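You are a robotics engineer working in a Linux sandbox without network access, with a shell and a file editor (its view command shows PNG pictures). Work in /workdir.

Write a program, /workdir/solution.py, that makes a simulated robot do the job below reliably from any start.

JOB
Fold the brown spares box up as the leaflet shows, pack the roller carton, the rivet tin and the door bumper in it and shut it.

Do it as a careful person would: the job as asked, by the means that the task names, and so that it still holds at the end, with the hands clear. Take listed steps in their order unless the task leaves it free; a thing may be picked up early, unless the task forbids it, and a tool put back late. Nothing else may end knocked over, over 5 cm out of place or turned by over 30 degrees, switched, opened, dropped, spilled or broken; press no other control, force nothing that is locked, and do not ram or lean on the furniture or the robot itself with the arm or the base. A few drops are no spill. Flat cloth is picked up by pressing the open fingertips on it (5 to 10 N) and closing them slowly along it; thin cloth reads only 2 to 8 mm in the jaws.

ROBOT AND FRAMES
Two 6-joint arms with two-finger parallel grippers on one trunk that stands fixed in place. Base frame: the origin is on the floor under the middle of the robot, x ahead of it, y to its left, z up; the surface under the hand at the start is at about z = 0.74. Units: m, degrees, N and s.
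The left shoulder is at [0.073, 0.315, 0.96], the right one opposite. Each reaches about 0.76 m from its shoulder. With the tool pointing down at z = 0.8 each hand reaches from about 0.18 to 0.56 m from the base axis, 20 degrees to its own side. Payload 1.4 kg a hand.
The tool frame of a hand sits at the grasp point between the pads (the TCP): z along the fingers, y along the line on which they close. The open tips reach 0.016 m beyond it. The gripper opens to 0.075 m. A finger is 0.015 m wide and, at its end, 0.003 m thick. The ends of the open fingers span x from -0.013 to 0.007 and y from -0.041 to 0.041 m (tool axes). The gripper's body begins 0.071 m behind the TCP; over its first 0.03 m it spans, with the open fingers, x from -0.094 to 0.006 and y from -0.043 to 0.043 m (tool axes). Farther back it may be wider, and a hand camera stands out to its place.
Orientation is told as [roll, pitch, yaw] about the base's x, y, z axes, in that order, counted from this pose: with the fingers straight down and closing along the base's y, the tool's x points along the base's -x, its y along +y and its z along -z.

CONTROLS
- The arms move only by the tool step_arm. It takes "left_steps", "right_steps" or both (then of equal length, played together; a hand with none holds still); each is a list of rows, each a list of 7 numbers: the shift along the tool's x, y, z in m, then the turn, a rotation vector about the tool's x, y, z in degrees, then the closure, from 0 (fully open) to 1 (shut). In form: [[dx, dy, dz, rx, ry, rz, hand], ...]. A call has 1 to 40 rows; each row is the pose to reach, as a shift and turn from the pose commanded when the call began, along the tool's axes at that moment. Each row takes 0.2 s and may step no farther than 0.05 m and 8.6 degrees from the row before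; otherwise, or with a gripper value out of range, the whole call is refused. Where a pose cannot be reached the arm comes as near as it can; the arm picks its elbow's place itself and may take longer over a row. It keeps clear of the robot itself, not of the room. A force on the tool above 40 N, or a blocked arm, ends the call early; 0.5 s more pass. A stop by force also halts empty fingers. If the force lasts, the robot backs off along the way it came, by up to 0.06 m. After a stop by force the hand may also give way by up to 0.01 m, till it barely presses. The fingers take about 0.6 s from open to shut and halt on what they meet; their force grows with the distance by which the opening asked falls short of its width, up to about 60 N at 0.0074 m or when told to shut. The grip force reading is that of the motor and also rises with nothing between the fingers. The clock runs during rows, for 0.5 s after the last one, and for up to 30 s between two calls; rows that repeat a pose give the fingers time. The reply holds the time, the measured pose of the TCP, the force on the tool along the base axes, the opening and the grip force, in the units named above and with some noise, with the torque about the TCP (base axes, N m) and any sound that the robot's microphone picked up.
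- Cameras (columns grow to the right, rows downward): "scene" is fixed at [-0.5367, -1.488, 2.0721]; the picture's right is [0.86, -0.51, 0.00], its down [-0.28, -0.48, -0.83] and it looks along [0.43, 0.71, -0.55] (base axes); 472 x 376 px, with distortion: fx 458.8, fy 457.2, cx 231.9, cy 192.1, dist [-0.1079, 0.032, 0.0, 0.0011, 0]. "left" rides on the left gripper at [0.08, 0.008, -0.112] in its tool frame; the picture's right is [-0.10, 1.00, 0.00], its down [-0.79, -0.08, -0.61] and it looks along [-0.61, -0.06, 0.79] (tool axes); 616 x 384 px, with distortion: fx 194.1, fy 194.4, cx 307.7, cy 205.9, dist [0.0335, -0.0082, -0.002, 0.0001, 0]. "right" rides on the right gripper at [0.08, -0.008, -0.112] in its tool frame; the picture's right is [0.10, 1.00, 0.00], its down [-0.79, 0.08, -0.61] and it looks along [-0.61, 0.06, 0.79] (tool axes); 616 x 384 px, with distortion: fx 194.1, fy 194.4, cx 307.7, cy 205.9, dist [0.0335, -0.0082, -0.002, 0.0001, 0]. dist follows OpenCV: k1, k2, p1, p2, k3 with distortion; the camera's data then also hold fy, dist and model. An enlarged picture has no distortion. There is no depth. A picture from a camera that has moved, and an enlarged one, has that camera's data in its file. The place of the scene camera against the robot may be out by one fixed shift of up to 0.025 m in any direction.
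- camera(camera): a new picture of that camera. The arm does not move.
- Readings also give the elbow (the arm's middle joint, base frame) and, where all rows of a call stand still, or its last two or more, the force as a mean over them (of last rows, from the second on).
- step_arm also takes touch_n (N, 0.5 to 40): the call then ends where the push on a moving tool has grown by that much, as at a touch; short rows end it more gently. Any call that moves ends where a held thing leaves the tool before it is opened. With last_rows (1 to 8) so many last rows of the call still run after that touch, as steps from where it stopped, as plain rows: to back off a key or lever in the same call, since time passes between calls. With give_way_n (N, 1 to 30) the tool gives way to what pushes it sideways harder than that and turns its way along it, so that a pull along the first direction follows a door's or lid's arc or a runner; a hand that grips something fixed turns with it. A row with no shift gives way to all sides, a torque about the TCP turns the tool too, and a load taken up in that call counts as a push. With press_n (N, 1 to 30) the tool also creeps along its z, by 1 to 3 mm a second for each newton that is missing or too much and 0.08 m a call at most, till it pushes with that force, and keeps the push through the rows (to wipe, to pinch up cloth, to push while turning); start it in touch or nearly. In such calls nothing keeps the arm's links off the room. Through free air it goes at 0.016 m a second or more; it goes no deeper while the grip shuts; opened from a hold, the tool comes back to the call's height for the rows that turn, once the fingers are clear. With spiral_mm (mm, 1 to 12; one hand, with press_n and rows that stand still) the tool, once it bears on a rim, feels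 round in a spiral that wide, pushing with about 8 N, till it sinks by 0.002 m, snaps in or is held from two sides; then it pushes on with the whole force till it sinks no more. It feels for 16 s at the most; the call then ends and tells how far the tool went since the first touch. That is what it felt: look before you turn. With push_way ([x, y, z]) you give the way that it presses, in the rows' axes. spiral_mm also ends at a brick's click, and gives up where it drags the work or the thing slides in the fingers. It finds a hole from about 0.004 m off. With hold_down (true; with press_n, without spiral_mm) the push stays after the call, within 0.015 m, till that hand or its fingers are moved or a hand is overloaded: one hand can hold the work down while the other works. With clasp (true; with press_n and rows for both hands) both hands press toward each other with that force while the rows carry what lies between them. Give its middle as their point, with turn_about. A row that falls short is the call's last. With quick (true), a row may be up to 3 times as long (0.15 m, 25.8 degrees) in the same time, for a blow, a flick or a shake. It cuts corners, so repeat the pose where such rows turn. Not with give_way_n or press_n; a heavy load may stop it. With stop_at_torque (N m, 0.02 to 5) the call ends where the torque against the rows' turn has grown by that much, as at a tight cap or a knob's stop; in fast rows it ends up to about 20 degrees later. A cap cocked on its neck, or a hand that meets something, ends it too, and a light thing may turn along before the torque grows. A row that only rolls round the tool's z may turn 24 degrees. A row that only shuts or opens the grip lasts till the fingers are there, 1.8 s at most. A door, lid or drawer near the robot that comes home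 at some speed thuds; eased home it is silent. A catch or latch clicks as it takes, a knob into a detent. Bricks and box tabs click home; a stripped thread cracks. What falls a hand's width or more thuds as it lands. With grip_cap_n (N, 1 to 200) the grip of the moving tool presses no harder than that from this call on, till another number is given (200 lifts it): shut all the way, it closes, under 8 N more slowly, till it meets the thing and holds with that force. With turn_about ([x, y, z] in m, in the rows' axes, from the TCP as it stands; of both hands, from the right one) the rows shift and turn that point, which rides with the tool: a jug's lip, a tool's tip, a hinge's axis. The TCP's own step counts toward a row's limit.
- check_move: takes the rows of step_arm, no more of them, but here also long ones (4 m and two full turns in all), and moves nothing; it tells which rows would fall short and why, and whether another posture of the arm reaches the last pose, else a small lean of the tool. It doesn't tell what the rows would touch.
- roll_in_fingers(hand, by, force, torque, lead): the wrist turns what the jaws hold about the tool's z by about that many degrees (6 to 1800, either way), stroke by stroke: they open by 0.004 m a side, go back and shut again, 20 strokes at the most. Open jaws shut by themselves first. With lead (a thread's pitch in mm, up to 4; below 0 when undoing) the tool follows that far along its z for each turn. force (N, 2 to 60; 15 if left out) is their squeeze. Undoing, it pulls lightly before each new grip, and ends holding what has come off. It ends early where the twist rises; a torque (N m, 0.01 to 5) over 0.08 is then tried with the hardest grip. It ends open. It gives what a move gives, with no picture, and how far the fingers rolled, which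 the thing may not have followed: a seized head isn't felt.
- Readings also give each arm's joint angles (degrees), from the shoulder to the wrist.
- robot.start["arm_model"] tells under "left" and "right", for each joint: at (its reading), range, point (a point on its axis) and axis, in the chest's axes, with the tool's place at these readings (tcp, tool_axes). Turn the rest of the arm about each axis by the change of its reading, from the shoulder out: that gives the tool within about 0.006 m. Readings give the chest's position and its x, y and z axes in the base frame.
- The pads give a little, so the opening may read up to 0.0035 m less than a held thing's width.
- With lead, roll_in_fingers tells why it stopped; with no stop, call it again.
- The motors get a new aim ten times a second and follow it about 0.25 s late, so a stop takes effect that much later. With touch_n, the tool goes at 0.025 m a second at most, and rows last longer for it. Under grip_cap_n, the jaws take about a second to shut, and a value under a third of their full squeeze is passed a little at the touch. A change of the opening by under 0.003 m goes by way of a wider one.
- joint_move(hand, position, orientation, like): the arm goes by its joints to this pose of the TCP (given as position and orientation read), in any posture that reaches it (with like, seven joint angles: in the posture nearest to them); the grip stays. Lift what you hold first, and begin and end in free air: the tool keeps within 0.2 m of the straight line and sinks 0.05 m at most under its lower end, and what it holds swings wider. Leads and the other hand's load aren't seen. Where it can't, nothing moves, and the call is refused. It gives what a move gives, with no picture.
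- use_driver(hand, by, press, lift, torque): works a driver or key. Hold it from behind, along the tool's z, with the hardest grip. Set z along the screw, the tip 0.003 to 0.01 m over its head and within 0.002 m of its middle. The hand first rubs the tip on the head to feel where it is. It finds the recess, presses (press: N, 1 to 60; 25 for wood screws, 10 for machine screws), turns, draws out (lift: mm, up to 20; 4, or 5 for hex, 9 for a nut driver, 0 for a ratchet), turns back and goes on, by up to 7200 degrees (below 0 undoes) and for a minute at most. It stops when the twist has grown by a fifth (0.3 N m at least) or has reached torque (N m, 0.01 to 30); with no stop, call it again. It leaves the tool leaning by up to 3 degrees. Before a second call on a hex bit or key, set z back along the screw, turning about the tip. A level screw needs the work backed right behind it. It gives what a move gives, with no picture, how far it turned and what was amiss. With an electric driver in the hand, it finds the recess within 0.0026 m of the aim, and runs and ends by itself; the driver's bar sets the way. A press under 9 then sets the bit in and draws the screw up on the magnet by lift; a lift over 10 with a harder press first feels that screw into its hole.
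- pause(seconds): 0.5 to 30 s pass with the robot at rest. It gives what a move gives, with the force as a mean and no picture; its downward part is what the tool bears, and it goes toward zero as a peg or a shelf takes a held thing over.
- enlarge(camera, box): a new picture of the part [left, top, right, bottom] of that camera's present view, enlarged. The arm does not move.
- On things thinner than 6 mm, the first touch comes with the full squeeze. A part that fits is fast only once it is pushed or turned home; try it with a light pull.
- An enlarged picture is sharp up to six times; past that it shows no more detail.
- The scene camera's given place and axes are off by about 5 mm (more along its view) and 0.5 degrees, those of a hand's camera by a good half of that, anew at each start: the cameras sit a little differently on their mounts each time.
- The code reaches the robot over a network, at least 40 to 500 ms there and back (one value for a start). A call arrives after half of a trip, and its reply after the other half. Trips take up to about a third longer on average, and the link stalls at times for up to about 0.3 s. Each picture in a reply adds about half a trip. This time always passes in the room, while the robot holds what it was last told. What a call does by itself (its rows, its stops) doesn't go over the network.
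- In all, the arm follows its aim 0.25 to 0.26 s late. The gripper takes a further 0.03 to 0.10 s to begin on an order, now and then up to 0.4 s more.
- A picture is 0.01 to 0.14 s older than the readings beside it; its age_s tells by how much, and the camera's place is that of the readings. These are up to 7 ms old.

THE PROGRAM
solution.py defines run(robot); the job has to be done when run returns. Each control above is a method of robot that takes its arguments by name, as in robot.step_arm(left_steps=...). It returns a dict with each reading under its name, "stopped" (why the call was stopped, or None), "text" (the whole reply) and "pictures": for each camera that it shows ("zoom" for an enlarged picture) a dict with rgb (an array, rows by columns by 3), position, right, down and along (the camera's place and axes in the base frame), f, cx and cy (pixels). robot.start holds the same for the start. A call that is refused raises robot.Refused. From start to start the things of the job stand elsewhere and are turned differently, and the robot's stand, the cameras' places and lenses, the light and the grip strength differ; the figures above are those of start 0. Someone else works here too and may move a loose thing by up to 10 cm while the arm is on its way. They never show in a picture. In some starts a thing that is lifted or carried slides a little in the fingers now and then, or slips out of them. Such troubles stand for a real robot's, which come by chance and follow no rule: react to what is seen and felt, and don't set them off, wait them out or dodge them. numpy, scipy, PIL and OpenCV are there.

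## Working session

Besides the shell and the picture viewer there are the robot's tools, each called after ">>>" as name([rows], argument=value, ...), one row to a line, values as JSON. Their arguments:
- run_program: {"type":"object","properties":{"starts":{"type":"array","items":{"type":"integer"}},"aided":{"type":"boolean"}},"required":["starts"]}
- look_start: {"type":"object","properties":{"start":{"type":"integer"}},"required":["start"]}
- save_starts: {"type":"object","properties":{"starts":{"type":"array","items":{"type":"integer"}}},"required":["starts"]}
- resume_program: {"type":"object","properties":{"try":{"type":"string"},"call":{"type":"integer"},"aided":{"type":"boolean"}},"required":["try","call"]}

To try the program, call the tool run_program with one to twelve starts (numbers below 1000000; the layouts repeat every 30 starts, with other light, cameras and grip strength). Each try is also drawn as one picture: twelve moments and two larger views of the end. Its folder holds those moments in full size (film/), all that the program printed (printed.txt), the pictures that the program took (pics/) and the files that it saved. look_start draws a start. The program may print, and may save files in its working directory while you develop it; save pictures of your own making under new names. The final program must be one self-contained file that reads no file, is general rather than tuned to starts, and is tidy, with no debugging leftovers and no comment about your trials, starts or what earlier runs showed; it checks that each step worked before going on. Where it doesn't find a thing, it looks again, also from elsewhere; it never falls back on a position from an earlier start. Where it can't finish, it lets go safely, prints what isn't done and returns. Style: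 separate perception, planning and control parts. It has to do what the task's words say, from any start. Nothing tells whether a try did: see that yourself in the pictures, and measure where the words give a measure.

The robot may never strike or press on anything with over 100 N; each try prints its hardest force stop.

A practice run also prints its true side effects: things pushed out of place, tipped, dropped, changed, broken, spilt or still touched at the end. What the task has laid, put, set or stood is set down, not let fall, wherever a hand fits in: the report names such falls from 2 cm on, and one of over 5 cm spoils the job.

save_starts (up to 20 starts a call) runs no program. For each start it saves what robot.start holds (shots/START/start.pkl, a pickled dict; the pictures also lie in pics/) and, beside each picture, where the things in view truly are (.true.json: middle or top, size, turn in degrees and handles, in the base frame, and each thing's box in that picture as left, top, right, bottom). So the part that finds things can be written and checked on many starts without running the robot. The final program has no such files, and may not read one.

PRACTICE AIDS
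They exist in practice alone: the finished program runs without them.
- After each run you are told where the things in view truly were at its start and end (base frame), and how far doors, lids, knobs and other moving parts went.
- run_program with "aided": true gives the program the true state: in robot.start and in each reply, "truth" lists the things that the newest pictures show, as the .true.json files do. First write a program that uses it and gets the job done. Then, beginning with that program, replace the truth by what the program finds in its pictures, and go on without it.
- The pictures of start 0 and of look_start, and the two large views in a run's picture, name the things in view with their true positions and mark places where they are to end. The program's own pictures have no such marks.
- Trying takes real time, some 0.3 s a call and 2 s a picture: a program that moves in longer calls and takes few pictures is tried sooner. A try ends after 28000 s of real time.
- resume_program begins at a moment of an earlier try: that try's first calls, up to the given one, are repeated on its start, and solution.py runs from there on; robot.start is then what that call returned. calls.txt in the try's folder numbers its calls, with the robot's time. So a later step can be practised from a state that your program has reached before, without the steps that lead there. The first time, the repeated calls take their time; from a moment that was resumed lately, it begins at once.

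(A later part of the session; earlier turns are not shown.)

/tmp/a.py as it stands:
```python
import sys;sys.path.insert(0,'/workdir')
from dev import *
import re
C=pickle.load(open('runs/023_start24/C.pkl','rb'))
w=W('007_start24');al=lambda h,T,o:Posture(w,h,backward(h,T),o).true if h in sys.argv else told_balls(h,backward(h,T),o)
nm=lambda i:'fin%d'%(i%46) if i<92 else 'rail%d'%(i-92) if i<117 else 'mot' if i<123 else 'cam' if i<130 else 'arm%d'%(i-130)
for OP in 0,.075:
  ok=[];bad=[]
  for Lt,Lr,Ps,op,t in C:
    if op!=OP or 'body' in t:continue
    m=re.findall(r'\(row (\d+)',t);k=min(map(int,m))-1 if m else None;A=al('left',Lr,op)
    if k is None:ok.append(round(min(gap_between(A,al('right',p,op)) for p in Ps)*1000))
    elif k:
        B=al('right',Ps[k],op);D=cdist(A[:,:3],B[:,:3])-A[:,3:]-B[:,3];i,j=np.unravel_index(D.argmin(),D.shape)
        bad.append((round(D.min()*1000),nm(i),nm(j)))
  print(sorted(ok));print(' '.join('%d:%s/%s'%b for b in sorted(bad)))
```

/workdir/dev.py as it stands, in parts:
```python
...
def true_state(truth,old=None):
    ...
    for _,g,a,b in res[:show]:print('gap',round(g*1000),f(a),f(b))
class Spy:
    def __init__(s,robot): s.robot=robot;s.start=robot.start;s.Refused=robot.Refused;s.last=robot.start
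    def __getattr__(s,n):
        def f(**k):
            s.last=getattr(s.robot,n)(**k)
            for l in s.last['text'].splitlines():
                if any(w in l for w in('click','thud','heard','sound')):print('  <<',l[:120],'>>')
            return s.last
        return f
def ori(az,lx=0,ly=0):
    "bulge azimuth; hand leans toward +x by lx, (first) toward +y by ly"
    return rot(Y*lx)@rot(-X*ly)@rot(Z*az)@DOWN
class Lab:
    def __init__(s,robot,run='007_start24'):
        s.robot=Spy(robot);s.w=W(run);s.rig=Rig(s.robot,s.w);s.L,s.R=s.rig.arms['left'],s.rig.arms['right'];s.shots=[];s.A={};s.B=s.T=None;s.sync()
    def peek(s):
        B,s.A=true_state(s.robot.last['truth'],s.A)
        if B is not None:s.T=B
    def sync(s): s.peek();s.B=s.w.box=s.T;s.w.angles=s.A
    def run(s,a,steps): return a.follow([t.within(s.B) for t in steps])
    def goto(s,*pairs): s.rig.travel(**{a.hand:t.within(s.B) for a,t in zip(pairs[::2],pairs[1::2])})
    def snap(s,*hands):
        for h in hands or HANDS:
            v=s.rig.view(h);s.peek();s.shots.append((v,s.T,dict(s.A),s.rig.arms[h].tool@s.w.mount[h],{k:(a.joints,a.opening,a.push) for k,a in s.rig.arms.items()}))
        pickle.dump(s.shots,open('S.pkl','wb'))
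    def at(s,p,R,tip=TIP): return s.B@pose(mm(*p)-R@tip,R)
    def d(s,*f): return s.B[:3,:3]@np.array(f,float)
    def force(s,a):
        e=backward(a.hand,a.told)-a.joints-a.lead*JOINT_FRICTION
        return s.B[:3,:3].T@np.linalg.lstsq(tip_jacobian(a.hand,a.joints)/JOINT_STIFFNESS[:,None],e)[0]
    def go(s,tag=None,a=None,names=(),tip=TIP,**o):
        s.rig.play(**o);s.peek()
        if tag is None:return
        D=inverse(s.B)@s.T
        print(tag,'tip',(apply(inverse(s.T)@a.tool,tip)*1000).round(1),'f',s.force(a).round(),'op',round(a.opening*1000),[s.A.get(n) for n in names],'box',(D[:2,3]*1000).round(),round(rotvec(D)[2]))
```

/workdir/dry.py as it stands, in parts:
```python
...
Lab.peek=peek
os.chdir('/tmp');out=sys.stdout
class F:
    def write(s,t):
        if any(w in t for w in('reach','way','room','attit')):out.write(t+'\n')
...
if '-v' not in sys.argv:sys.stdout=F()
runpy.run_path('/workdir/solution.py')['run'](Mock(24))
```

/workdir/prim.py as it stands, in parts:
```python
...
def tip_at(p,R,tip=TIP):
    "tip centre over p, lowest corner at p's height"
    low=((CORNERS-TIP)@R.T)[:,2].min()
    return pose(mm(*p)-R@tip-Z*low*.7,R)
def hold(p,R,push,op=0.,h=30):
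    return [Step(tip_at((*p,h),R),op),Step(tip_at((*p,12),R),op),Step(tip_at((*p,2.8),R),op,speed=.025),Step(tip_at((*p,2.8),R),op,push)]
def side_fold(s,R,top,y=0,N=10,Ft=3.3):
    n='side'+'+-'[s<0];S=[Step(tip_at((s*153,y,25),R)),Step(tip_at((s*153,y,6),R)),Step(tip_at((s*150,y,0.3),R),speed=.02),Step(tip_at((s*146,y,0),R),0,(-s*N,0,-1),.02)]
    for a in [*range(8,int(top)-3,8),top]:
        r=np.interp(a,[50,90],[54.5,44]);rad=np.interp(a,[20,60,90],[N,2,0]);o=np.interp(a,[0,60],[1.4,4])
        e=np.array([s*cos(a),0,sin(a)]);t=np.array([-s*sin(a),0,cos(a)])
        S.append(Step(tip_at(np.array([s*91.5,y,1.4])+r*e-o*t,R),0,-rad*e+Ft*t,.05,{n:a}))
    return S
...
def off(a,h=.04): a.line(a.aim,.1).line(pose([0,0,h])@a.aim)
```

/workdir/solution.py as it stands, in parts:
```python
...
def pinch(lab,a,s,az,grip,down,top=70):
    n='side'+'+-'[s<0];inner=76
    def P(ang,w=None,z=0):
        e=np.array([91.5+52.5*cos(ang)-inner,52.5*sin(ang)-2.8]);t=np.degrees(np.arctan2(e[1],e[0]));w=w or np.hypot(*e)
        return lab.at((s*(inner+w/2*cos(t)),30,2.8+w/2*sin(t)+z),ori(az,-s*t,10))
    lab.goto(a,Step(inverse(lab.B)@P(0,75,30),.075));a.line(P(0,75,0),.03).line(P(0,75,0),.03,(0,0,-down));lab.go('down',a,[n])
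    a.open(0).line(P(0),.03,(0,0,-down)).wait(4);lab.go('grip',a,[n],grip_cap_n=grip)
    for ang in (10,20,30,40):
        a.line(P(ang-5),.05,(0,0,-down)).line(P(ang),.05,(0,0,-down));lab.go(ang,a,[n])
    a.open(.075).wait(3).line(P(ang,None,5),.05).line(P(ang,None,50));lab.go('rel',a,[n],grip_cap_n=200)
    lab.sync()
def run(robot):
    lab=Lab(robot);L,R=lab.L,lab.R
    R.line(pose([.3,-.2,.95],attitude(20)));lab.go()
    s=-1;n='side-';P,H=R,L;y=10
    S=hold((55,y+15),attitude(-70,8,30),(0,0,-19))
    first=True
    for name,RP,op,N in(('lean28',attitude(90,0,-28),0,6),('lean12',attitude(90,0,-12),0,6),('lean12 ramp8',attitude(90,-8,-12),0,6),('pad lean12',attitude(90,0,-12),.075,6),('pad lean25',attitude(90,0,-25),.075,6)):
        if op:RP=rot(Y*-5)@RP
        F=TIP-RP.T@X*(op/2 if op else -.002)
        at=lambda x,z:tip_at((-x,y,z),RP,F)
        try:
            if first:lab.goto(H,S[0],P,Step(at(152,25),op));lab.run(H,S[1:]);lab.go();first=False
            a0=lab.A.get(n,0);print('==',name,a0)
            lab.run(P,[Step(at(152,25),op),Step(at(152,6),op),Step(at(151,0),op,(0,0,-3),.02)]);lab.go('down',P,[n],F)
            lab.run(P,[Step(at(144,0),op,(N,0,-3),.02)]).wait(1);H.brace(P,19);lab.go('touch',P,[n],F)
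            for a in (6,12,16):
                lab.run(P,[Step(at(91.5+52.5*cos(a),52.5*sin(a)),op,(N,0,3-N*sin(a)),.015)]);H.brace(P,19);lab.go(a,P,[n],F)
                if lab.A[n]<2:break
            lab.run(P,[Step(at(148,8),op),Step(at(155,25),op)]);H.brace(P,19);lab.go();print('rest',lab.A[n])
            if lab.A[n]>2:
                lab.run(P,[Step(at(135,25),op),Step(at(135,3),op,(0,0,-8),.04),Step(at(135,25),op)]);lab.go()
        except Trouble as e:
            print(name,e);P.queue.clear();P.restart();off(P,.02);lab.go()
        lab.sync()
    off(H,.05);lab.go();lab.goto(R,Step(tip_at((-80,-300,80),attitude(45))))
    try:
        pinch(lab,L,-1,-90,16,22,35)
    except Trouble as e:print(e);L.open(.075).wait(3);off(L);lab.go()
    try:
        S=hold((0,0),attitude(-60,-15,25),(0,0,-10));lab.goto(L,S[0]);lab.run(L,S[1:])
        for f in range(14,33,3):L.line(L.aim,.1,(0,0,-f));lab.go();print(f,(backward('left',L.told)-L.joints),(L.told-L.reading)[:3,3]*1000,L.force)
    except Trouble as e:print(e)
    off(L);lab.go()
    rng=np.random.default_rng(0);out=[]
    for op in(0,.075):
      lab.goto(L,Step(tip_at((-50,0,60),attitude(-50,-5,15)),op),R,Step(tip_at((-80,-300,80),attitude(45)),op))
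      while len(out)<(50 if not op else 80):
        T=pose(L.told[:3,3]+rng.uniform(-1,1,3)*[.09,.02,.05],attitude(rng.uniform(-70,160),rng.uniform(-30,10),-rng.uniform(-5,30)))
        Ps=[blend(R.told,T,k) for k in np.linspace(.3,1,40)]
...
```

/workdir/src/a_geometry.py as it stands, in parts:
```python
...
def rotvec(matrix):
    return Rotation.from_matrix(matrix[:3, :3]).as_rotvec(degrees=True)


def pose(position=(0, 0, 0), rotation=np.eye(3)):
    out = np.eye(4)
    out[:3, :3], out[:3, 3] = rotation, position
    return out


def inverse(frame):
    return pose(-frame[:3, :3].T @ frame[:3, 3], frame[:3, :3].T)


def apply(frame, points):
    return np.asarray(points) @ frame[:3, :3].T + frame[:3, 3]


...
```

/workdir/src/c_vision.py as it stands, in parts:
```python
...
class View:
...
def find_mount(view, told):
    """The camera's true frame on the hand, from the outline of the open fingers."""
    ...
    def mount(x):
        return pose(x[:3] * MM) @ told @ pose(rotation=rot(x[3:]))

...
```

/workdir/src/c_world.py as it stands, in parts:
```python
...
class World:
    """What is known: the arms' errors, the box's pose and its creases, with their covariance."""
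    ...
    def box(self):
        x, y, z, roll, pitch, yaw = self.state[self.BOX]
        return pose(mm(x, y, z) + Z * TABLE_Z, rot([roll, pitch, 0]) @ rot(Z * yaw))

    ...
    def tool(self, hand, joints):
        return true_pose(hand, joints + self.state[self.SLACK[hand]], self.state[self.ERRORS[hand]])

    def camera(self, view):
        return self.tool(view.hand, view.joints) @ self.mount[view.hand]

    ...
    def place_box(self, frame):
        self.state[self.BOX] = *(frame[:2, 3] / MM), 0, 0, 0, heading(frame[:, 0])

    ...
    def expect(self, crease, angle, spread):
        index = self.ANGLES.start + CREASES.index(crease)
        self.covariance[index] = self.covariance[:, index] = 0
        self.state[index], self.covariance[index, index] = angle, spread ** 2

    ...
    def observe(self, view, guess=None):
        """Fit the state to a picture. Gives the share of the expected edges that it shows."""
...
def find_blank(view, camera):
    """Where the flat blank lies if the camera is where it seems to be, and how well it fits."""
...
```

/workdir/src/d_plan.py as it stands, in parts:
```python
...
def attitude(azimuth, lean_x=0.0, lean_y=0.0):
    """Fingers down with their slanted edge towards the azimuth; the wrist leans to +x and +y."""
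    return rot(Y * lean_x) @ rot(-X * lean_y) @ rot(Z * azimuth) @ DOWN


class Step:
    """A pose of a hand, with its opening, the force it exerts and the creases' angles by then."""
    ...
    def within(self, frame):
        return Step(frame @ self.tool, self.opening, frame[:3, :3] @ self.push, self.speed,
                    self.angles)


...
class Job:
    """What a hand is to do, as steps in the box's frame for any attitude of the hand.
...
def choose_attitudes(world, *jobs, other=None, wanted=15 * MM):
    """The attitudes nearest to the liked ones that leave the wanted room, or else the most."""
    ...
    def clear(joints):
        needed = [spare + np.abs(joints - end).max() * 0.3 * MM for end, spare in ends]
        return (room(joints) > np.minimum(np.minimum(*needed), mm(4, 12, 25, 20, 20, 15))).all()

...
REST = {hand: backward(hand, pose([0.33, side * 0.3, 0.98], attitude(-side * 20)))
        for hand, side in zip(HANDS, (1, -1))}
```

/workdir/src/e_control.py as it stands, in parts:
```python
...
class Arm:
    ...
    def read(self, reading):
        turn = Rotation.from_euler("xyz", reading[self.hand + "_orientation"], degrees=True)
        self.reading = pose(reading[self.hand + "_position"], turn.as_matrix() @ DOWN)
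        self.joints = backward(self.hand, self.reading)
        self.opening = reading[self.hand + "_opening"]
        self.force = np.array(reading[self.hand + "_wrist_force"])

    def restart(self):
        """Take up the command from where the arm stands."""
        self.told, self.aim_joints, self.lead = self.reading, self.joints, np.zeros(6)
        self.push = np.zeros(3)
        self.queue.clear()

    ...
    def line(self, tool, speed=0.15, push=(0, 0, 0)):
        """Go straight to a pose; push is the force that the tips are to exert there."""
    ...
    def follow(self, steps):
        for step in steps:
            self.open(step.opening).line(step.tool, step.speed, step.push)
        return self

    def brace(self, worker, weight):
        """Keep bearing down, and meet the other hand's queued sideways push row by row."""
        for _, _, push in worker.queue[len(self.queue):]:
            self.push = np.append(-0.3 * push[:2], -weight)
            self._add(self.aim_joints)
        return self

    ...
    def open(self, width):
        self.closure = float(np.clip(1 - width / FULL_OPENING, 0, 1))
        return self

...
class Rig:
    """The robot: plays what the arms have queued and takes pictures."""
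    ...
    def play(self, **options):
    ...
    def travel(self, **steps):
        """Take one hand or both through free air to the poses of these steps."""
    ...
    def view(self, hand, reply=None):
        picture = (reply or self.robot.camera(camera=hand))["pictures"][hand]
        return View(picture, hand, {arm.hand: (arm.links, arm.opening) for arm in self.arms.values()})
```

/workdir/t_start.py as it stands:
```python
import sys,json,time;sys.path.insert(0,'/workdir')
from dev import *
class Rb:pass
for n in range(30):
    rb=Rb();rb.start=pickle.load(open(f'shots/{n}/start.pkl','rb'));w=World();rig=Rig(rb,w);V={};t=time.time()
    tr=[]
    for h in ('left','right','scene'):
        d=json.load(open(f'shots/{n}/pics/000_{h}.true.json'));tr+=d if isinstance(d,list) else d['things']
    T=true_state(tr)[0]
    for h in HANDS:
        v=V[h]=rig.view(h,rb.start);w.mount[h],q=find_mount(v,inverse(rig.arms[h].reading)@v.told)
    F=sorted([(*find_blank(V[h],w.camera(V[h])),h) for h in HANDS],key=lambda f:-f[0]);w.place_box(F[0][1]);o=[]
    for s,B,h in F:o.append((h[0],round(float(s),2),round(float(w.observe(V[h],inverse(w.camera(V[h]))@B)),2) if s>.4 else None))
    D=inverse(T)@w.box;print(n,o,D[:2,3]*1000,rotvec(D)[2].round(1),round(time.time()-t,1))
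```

```bash
cd /workdir
python - <<'E'
s=open('/workdir/dev.py').read()
a=s.index('class Spy')
s=s[:a]+'''class Spy:
    def __init__(s,robot): s.robot=robot;s.start=robot.start;s.Refused=robot.Refused;s.last=robot.start;s.n=0
    def __getattr__(s,n):
        def f(**k):
            s.last=getattr(s.robot,n)(**k);s.n+=1
            for l in s.last['text'].splitlines():
                if any(w in l for w in('click','thud','heard','sound')):print('  <<',l[:120],'>>')
            return s.last
        return f
ori=attitude
LOOKS=[((.33,.08,.93),(0,0,0)),((.36,.05,.86),(-90,0,15)),((.44,0,.85),(-130,0,15)),((.33,-.05,.83),(-20,-20,20)),((.28,.05,.81),(-60,5,0))]
class Lab:
    def __init__(s,robot,load=None):
        s.robot=Spy(robot);s.shots=[];s.A={};s.gauge=np.eye(4);s.T=None
        if load:
            s.w,arms,s.A,s.gauge,s.T,n=pickle.load(open('/workdir/runs/'+load+'.pkl','rb'));s.rig=Rig(s.robot,s.w)
            if robot.start.get('clock',1)>0:s.rig.arms=arms;s.robot.n=n
            s.L,s.R=s.rig.arms.values();s.sync();return
        w=s.w=World();rig=s.rig=Rig(s.robot,w);s.L,s.R=rig.arms.values();V={}
        for h in HANDS:
            v=V[h]=rig.view(h,robot.start);w.mount[h],q=find_mount(v,inverse(rig.arms[h].reading)@v.told)
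        F=sorted([(*find_blank(V[h],w.camera(V[h])),h) for h in HANDS],key=lambda f:-f[0]);w.place_box(F[0][1])
        for q,B,h in F:
            if q>.4:w.observe(V[h],inverse(w.camera(V[h]))@B)
        for h,k in zip(HANDS,(1,-1)):
            o=HANDS[k>0];rig.travel(**{o:Step(w.tool(o,REST[o]),.075)})
            for p,a in LOOKS:
                f=lambda R:[Step(inverse(w.box)@pose([p[0],w.box[1,3]+.02*k+p[1]*k,p[2]],R),.075)]
                R,=choose_attitudes(w,Job(h,f,np.multiply(a,[k,1,k])));rig.travel(**{h:f(R)[0].within(w.box)});s.look(h)
        s.peek();s.gauge=w.box@inverse(s.T);print('gauge',(w.box-s.T)[:3,3]*1000,rotvec(s.gauge));s.sync();s.save('cal')
    def save(s,name):
        pickle.dump((s.w,s.rig.arms,s.A,s.gauge,s.T,s.robot.n),open(name+'.pkl','wb'));print('saved',name,'at call',s.robot.n)
    def look(s,h):
        a=s.rig.arms[h];v=s.rig.view(h);T=inverse(s.w.box)@a.tool;q=s.w.observe(v);print('  look',h[0],round(q,2),len(s.w.last[1]),(inverse(s.w.box)@a.tool-T)[:3,3]*1000);return v
    def peek(s):
        B,s.A=true_state(s.robot.last['truth'],s.A)
        if B is not None:s.T=s.gauge@B
    def sync(s):
        s.peek();s.B=s.T;s.w.place_box(s.T)
        for n,a in s.A.items():s.w.expect(n,a,.3)
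    def run(s,a,steps): return a.follow([t.within(s.B) for t in steps])
    def goto(s,*pairs): s.rig.travel(**{a.hand:t.within(s.B) for a,t in zip(pairs[::2],pairs[1::2])})
    def snap(s,*hands):
        for h in hands or HANDS:
            v=s.rig.view(h);s.peek();s.shots.append((v,s.T,dict(s.A),pickle.dumps(s.w)))
        pickle.dump(s.shots,open('S.pkl','wb'))
    def at(s,p,R,tip=TIP): return s.B@pose(mm(*p)-R@tip,R)
    def go(s,tag=None,a=None,names=(),tip=TIP,**o):
        s.rig.play(**o);s.peek()
        if tag is None:return
        D=inverse(s.B)@s.T
        print(tag,'tip',(apply(inverse(s.T)@a.tool,tip)*1000).round(1),'f',(s.B[:3,:3].T@a.exerted).round(),'op',round(a.opening*1000),[s.A.get(n) for n in names],'box',(D[:2,3]*1000).round(),round(rotvec(D)[2]))
'''
open('/workdir/dev.py','w').write(s)
s=open('/workdir/prim.py').read()
a=s.index('def hold');b=s.index('def side_fold')
s=s[:a]+'''def land(at,op=0.,h=30,f=3):
    "at(z) -> pose; gentle touch-down"
    return [Step(at(h),op),Step(at(12),op,speed=.08),Step(at(6),op,speed=.03),Step(at(0),op,speed=.016),Step(at(0),op,(0,0,-f),.016)]
def hold(p,R,push,op=0.,h=30):
    at=lambda z:tip_at((*p,2.8+z),R)
    return land(at,op,h)+[Step(at(0),op,push,.04)]
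'''+s[b:]
open('/workdir/prim.py','w').write(s)
s=open('/workdir/dry.py').read()
s=s.replace("os.chdir","World.observe=lambda s,v,g=None:(setattr(s,'last',(0,[])),1)[1]\nos.chdir")
open('/workdir/dry.py','w').write(s)
s=open('/workdir/solution.py').read()
s=s.replace("    R.line(pose([.3,-.2,.95],attitude(20)));lab.go()\n","")
s=s.replace("lab.run(P,[Step(at(152,25),op),Step(at(152,6),op),Step(at(151,0),op,(0,0,-3),.02)]);lab.go('down',P,[n],F)","lab.run(P,land(lambda z:at(151,z),op,25));lab.go();lab.look(P.hand);lab.go('down',P,[n],F)")
s=s.replace("H.brace(P,19);lab.go('touch',P,[n],F)","H.brace(P,19);lab.go();lab.look(P.hand);lab.go('touch',P,[n],F)")
s=s.replace("a.line(P(0,75,0),.03).line(P(0,75,0),.03,(0,0,-down))","a.follow(land(lambda z:P(0,75,z),.075)).line(P(0,75,0),.04,(0,0,-down))")
s=s.replace("print(name,e);P.queue.clear();P.restart();off(P,.02);lab.go()","raise").replace("Step(at(135,3),op,(0,0,-8),.04)","Step(at(135,3),op,(0,0,-8),.02)").replace("(10,20,30,40)","(10,20,30)")
a=s.index("    try:\n        S=hold((0,0)");b=s.index("    rng=")
blk=s[a:b];s=s[:a]+s[b:]+"    lab.goto(R,Step(tip_at((-80,-300,80),attitude(45))))\n"+blk
open('/workdir/solution.py','w').write(s)
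E
BOX="pose([.443,.001,.74],rot(Z*4))" python dry.py 2>&1 | tail -20
```

```text
   !! call 30 {'arms': (24, 6)}
   !! call 34 {'arms': (26, 6)}
   attitudes
   attitudes
   attitudes
   attitudes
   attitudes
   attitudes
   attitudes
   attitudes
   attitudes
   attitudes
```

>>> run_program(starts=[24], aided=true)

```text
start 24: the program ran to its end; ended at 165 s after 163 calls; force stops 0; side effects: none; picture: runs/024_start24/film.png
truly, at the start (base frame, m): brown spares box middle [0.443, 0.001, 0.741], turned -176.0 degrees; roller carton middle [0.434, 0.289, 0.751], turned -118.0 degrees; brown spares box inside top [0.443, 0.0, 0.743], turned -176.0 degrees; rivet tin middle [0.554, 0.323, 0.75], turned -109.0 degrees; door bumper middle [0.408, -0.417, 0.75], turned 85.0 degrees; brown spares box right front ear middle [0.319, 0.096, 0.741], turned to -0.0 degrees (shut 90.0, open 0.0); brown spares box wall top middle [0.435, 0.134, 0.741], turned to -0.0 degrees (shut 90.0, open 0.0); brown spares box inner wall middle [0.433, 0.164, 0.741], turned to -0.0 degrees (shut 90.0, open 0.0); brown spares box front wall middle [0.437, 0.104, 0.741], turned to -0.0 degrees (shut 90.0, open 0.0); brown spares box right side middle [0.325, -0.006, 0.741], turned to 0.0 degrees (shut 90.0, open 0.0); brown spares box right back ear middle [0.332, -0.109, 0.741], turned to 0.0 degrees (shut 90.0, open 0.0); brown spares box right lid wing middle [0.35, -0.21, 0.741], turned to 0.0 degrees (shut 90.0, open 0.0); brown spares box back wall middle [0.45, -0.102, 0.741], turned to -0.0 degrees (shut 90.0, open 0.0); brown spares box left front ear middle [0.554, 0.111, 0.741], turned to -0.0 degrees (shut 90.0, open 0.0); brown spares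 box lid middle [0.457, -0.2, 0.741], turned to 0.0 degrees (shut 90.0, open 0.0); brown spares box left side middle [0.561, 0.009, 0.741], turned to 0.0 degrees (shut 90.0, open 0.0)
truly, at the end (base frame, m): brown spares box middle [0.442, 0.001, 0.741], turned -176.0 degrees; roller carton middle [0.434, 0.289, 0.751], turned -118.0 degrees; brown spares box inside top [0.442, -0.001, 0.743], turned -176.0 degrees; door bumper middle [0.408, -0.417, 0.75], turned 85.0 degrees; brown spares box front wall middle [0.435, 0.104, 0.742], turned to 0.0 degrees (shut 90.0, open 0.0); brown spares box right side middle [0.325, -0.007, 0.746], turned to 8.9 degrees (shut 90.0, open 0.0); brown spares box wall top middle [0.433, 0.134, 0.742], turned to -0.0 degrees (shut 90.0, open 0.0); brown spares box lid flap middle [0.463, -0.293, 0.741], turned to 0.0 degrees (shut 90.0, open 0.0); brown spares box back wall middle [0.449, -0.102, 0.742], turned to 0.0 degrees (shut 90.0, open 0.0); brown spares box right front ear middle [0.318, 0.095, 0.746], turned to 0.1 degrees (shut 90.0, open 0.0); brown spares box right lid wing middle [0.35, -0.21, 0.742], turned to 0.1 degrees (shut 90.0, open 0.0); brown spares box left side middle [0.56, 0.009, 0.742], turned to 0.0 degrees (shut 90.0, open 0.0); brown spares box inner wall middle [0.431, 0.163, 0.742], turned to -0.0 degrees (shut 90.0, open 0.0); brown spares box lid middle [0.456, -0.2, 0.742], turned to -0.0 degrees (shut 90.0, open 0.0); brown spares box right back ear middle [0.332, -0.109, 0.746], turned to 0.1 degrees (shut 90.0, open 0.0); brown spares box left front ear middle [0.553, 0.112, 0.742], turned to 0.0 degrees (shut 90.0, open 0.0)
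truly, parts that move: brown spares box right front ear turns from 90 (shut) to 0 (open) degrees: -0 at the start, -0 to 0.1 on the way, 0.1 at the end; brown spares box wall top turns from 90 (shut) to 0 (open) degrees: -0 at the start, -0 to -0 on the way, -0 at the end; brown spares box inner wall turns from 90 (shut) to 0 (open) degrees: -0 at the start, -0 to -0 on the way, -0 at the end; brown spares box front wall turns from 90 (shut) to 0 (open) degrees: -0 at the start, -0 to -0 on the way, 0 at the end; brown spares box right side turns from 90 (shut) to 0 (open) degrees: 0 at the start, 0 to 28.7 on the way, 8.9 at the end; brown spares box right back ear turns from 90 (shut) to 0 (open) degrees: 0 at the start, 0 to 0.1 on the way, 0.1 at the end; brown spares box right lid wing turns from 90 (shut) to 0 (open) degrees: 0 at the start, 0 to 0.1 on the way, 0.1 at the end; brown spares box back wall turns from 90 (shut) to 0 (open) degrees: -0 at the start, -0 to 0.1 on the way, 0 at the end
ok r 0.95 85 [ 0.4 -1.8 -0.6]
down tip [-151.5    6.9    0.9] f [ 0.  0. -4.] op 0 [-0.0] box [ 0. -0.] 0
  look r 0.92 79 [0.  1.7 0.8]
touch tip [-143.6    8.7    1.8] f [ 6.  1. -3.] op 0 [-0.0] box [ 0. -0.] 0
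6 tip [-143.1    8.5    7.3] f [6. 0. 2.] op 0 [5.3] box [ 0. -0.] 0
12 tip [-143.2    8.2    9.7] f [6. 0. 3.] op 0 [8.4] box [0. 0.] 0
16 tip [-142.7    8.1   10.7] f [ 6. -0.  4.] op 0 [9.5] box [0. 0.] 0
rest -0.0
== lean12 ramp8 -0.0
  look r 0.96 90 [ 0.3 -1.9 -0.7]
down tip [-153.4    6.2    1.3] f [ 0.  0. -4.] op 0 [-0.0] box [0. 0.] 0
  look r 0.94 78 [-0.   2.1  0.8]
touch tip [-143.5    7.5    2.6] f [ 5.  0. -3.] op 0 [-0.0] box [ 0. -0.] 0
6 tip [-100.4   22.8   29.2] f [ 1.  0. -1.] op 0 [-0.0] box [ 0. -0.] 0
rest -0.0
== pad lean12 -0.0
  look r 0.92 106 [-1.  -0.6 -1. ]
down tip [-152.4    8.7    4.5] f [ 1.  0. -5.] op 75 [-0.0] box [0. 0.] 0
  look r 0.88 104 [0.9 1.4 0.7]
touch tip [-143.8    9.     4.7] f [ 6.  0. -5.] op 75 [-0.0] box [0. 0.] 0
6 tip [-143.7    9.2    6.8] f [6. 0. 2.] op 75 [2.2] box [-0.  0.] 0
12 tip [-143.4    8.8   10.3] f [ 6. -0.  3.] op 75 [6.0] box [ 0. -0.] 0
16 tip [-143.2    8.7   13.4] f [ 6. -0.  2.] op 75 [9.5] box [ 0. -0.] 0
rest 0.2
== pad lean25 0.2
  look r 0.89 117 [-1.2 -1.6 -1.1]
down tip [-153.4    9.5    6.1] f [ 1.  1. -6.] op 75 [0.2] box [0. 0.] 0
  look r 0.92 114 [0.7 1.4 0.7]
touch tip [-144.3    9.6    6.2] f [ 7.  1. -6.] op 75 [-0.0] box [ 0. -0.] 0
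6 tip [-144.2    9.1    7.3] f [ 6. -0.  2.] op 75 [1.5] box [ 0. -0.] 0
rest 1.1
down tip [-114.6   28.8    2.3] f [  0.   0. -23.] op 74 [1.1] box [-0.  0.] 0
grip tip [-109.    29.8    2.1] f [ -0.   0. -23.] op 66 [1.1] box [-3.  1.] 0
10 tip [-108.8   30.5    5.4] f [ -1.  -0. -22.] op 66 [9.1] box [-3.  1.] 0
20 tip [-108.5   31.7    9.8] f [ -0.  -0. -22.] op 65 [18.9] box [-3.  1.] 0
30 tip [-108.5   32.6   14.3] f [ -0.  -0. -22.] op 60 [28.7] box [-3.  1.] 0
rel tip [-105.3   29.4   63. ] f [1. 0. 1.] op 75 [8.9] box [-3.  1.] 0
14 [0.2 5.7 3.  6.5 0.8 0. ] [-55.  46. -58.] [-0.4  0.  17.2]
17 [ 0.2  6.6  3.7  7.9  1.  -0.1] [-67.5  55.8 -66. ] [-0.7 -1.2 18.7]
20 [ 0.1  7.5  4.6  9.   1.5 -0.1] [-79.7  66.  -73.1] [-3.2  1.1 23.1]
23 [ 0.2  8.6  4.9 10.6  1.7 -0.1] [-90.9  75.8 -78.8] [ 1.5 -1.5 24. ]
26 [ 0.2  9.1  5.3 12.5  1.9 -0.2] [-102.1   85.   -80. ] [ 0.6 -0.7 27.6]
a move was cut short (stopped in row 1 (left hand): the arm was blocked (hand on something outside); the commanded pose is now the measured one)
```

```bash
cd /workdir
head -28 runs/024_start24/printed.txt | grep -v attit; sed -i 's/023_start24/024_start24/' /tmp/a.py; python /tmp/a.py; python /tmp/a.py left right | sed 's/:[a-z0-9\/]*//g'
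```

```text
  look l 0.92 273 [0.5 0.3 0.4]
  look l 0.94 227 [ 1.9  1.  -0.4]
  look l 0.97 214 [-0.7  0.4 -0.5]
  look l 0.97 218 [ 1.2 -0.5 -0.1]
  look l 0.89 180 [-0.4 -1.1 -0.4]
  look r 0.94 276 [ 0.3 -1.6 -0.3]
  look r 0.92 195 [ 0.8 -1.2  0.1]
  look r 0.97 160 [-0.5  0.4 -0.6]
  look r 0.94 180 [ 1.2 -1.7 -0.8]
  look r 0.93 146 [-0.6  1.5  0.5]
gauge [1.7 0.3 0. ] [0.  0.  0.2]
saved cal at call 22
== lean28 0.0
  look r 0.91 106 [-0.2 -1.5 -0.7]
down tip [-153.6    9.4    2.8] f [ 1.  1. -5.] op 0 [0.0] box [ 0. -0.] 0
  look r 0.87 95 [-0.5  1.9  0.8]
touch tip [-143.8    8.     3.8] f [ 6.  1. -5.] op 0 [-0.0] box [ 0. -0.] 0
6 tip [-143.6    7.5    8.5] f [6. 1. 1.] op 0 [4.9] box [ 0. -0.] 0
[-32, -10, 6]
-22:rail21/mot -21:fin45/rail23 -20:mot/cam -20:mot/cam -19:fin45/fin34 -18:fin45/rail24 -18:rail22/rail24 -17:fin44/fin45 -17:mot/rail24 -17:rail21/fin45 -16:rail10/rail20 -16:rail15/rail20 -16:rail22/rail4 -15:rail20/fin43 -15:rail21/fin45 -15:rail5/rail20 -10:mot/rail19 -10:rail20/fin40 -9:fin45/rail4 -9:fin45/rail9 -8:rail20/rail4 -6:fin45/rail4 -6:rail20/fin45 -6:rail20/mot -6:rail20/rail4 -5:fin45/rail4 -5:rail10/rail9 -5:rail20/rail24 -4:mot/rail4 -4:rail10/rail20 -2:rail20/mot 0:rail20/rail24 1:rail20/rail19 1:rail20/rail20 1:rail20/rail23 1:rail20/rail23 3:rail20/rail21 4:fin40/rail9 5:rail0/fin44 6:rail20/fin44 6:rail20/mot 7:rail20/fin45 7:rail20/fin45 10:rail20/rail14 10:rail20/rail21 12:rail20/rail21 23:rail20/rail19
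[-28, -13, -1]
-23:rail20/rail14 -21:mot/fin44 -21:rail21/rail14 -20:fin44/fin45 -20:fin45/rail19 -20:mot/fin43 -20:rail16/fin42 -20:rail20/rail19 -19:fin40/fin45 -19:mot/fin41 -18:rail20/rail3 -17:fin44/fin45 -17:fin45/fin43 -17:fin45/rail24 -17:rail22/fin43 -15:fin45/rail22 -15:rail20/fin45 -14:fin44/rail4 -14:fin45/fin45 -12:fin45/fin45 -12:fin45/rail4 -12:rail20/rail22 -12:rail20/rail23 -6:rail10/fin45 -4:fin45/rail4 3:fin43/fin45 10:rail20/rail21
[-24, -2, 14]
-26 -21 -19 -18 -17 -16 -16 -15 -14 -14 -14 -13 -12 -12 -11 -11 -11 -10 -8 -8 -7 -6 -6 -6 -5 -4 -4 -4 -4 -4 -3 -2 0 1 2 4 6 7 8 8 9 11 12 12 12 13 24
[-19, -14, 3]
-26 -20 -20 -19 -19 -19 -18 -18 -17 -17 -17 -17 -17 -16 -16 -16 -15 -15 -15 -13 -11 -10 -7 -6 1 9 15
```

```bash
cd /workdir && ls -la && wc -l src/*.py *.py
```

```text
total 84
drwxr-xr-x  8 agent agent 4096 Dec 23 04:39 .
drwxr-xr-x 22 root  root  4096 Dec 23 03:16 ..
drwxr-xr-x  2 agent agent 4096 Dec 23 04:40 __pycache__
-rw-r--r--  1 agent agent 3763 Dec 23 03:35 calib0.py
-rw-r--r--  1 agent agent 2012 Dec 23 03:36 calib1.py
-rw-r--r--  1 agent agent 6207 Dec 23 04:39 dev.py
-rw-r--r--  1 agent agent 1923 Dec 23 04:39 dry.py
-rw-r--r--  1 agent agent 1262 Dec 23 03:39 exp1.py
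-rw-r--r--  1 agent agent 2947 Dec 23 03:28 lib0.py
-rw-r--r--  1 agent agent  699 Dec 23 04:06 mont.py
drwxr-xr-x  2 agent agent 4096 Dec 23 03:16 pics
-rw-r--r--  1 agent agent 1745 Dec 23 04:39 prim.py
drwxr-xr-x 25 agent agent 4096 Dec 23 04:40 runs
drwxr-xr-x 32 agent agent 4096 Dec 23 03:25 shots
-rw-r--r--  1 agent agent 3483 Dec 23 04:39 solution.py
drwxr-xr-x  3 agent agent 4096 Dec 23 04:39 src
drwxr-xr-x  3 agent agent 4096 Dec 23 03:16 start0
-rw-r--r--  1 agent agent  769 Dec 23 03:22 survey.py
-rw-r--r--  1 agent agent  849 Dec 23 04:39 t_start.py
  159 src/a_geometry.py
  134 src/b_arm.py
   98 src/c_vision.py
  248 src/c_world.py
  164 src/d_plan.py
  174 src/e_control.py
   52 calib0.py
   34 calib1.py
  106 dev.py
   36 dry.py
   24 exp1.py
   56 lib0.py
   14 mont.py
   33 prim.py
   56 solution.py
   13 survey.py
   14 t_start.py
 1415 total
```

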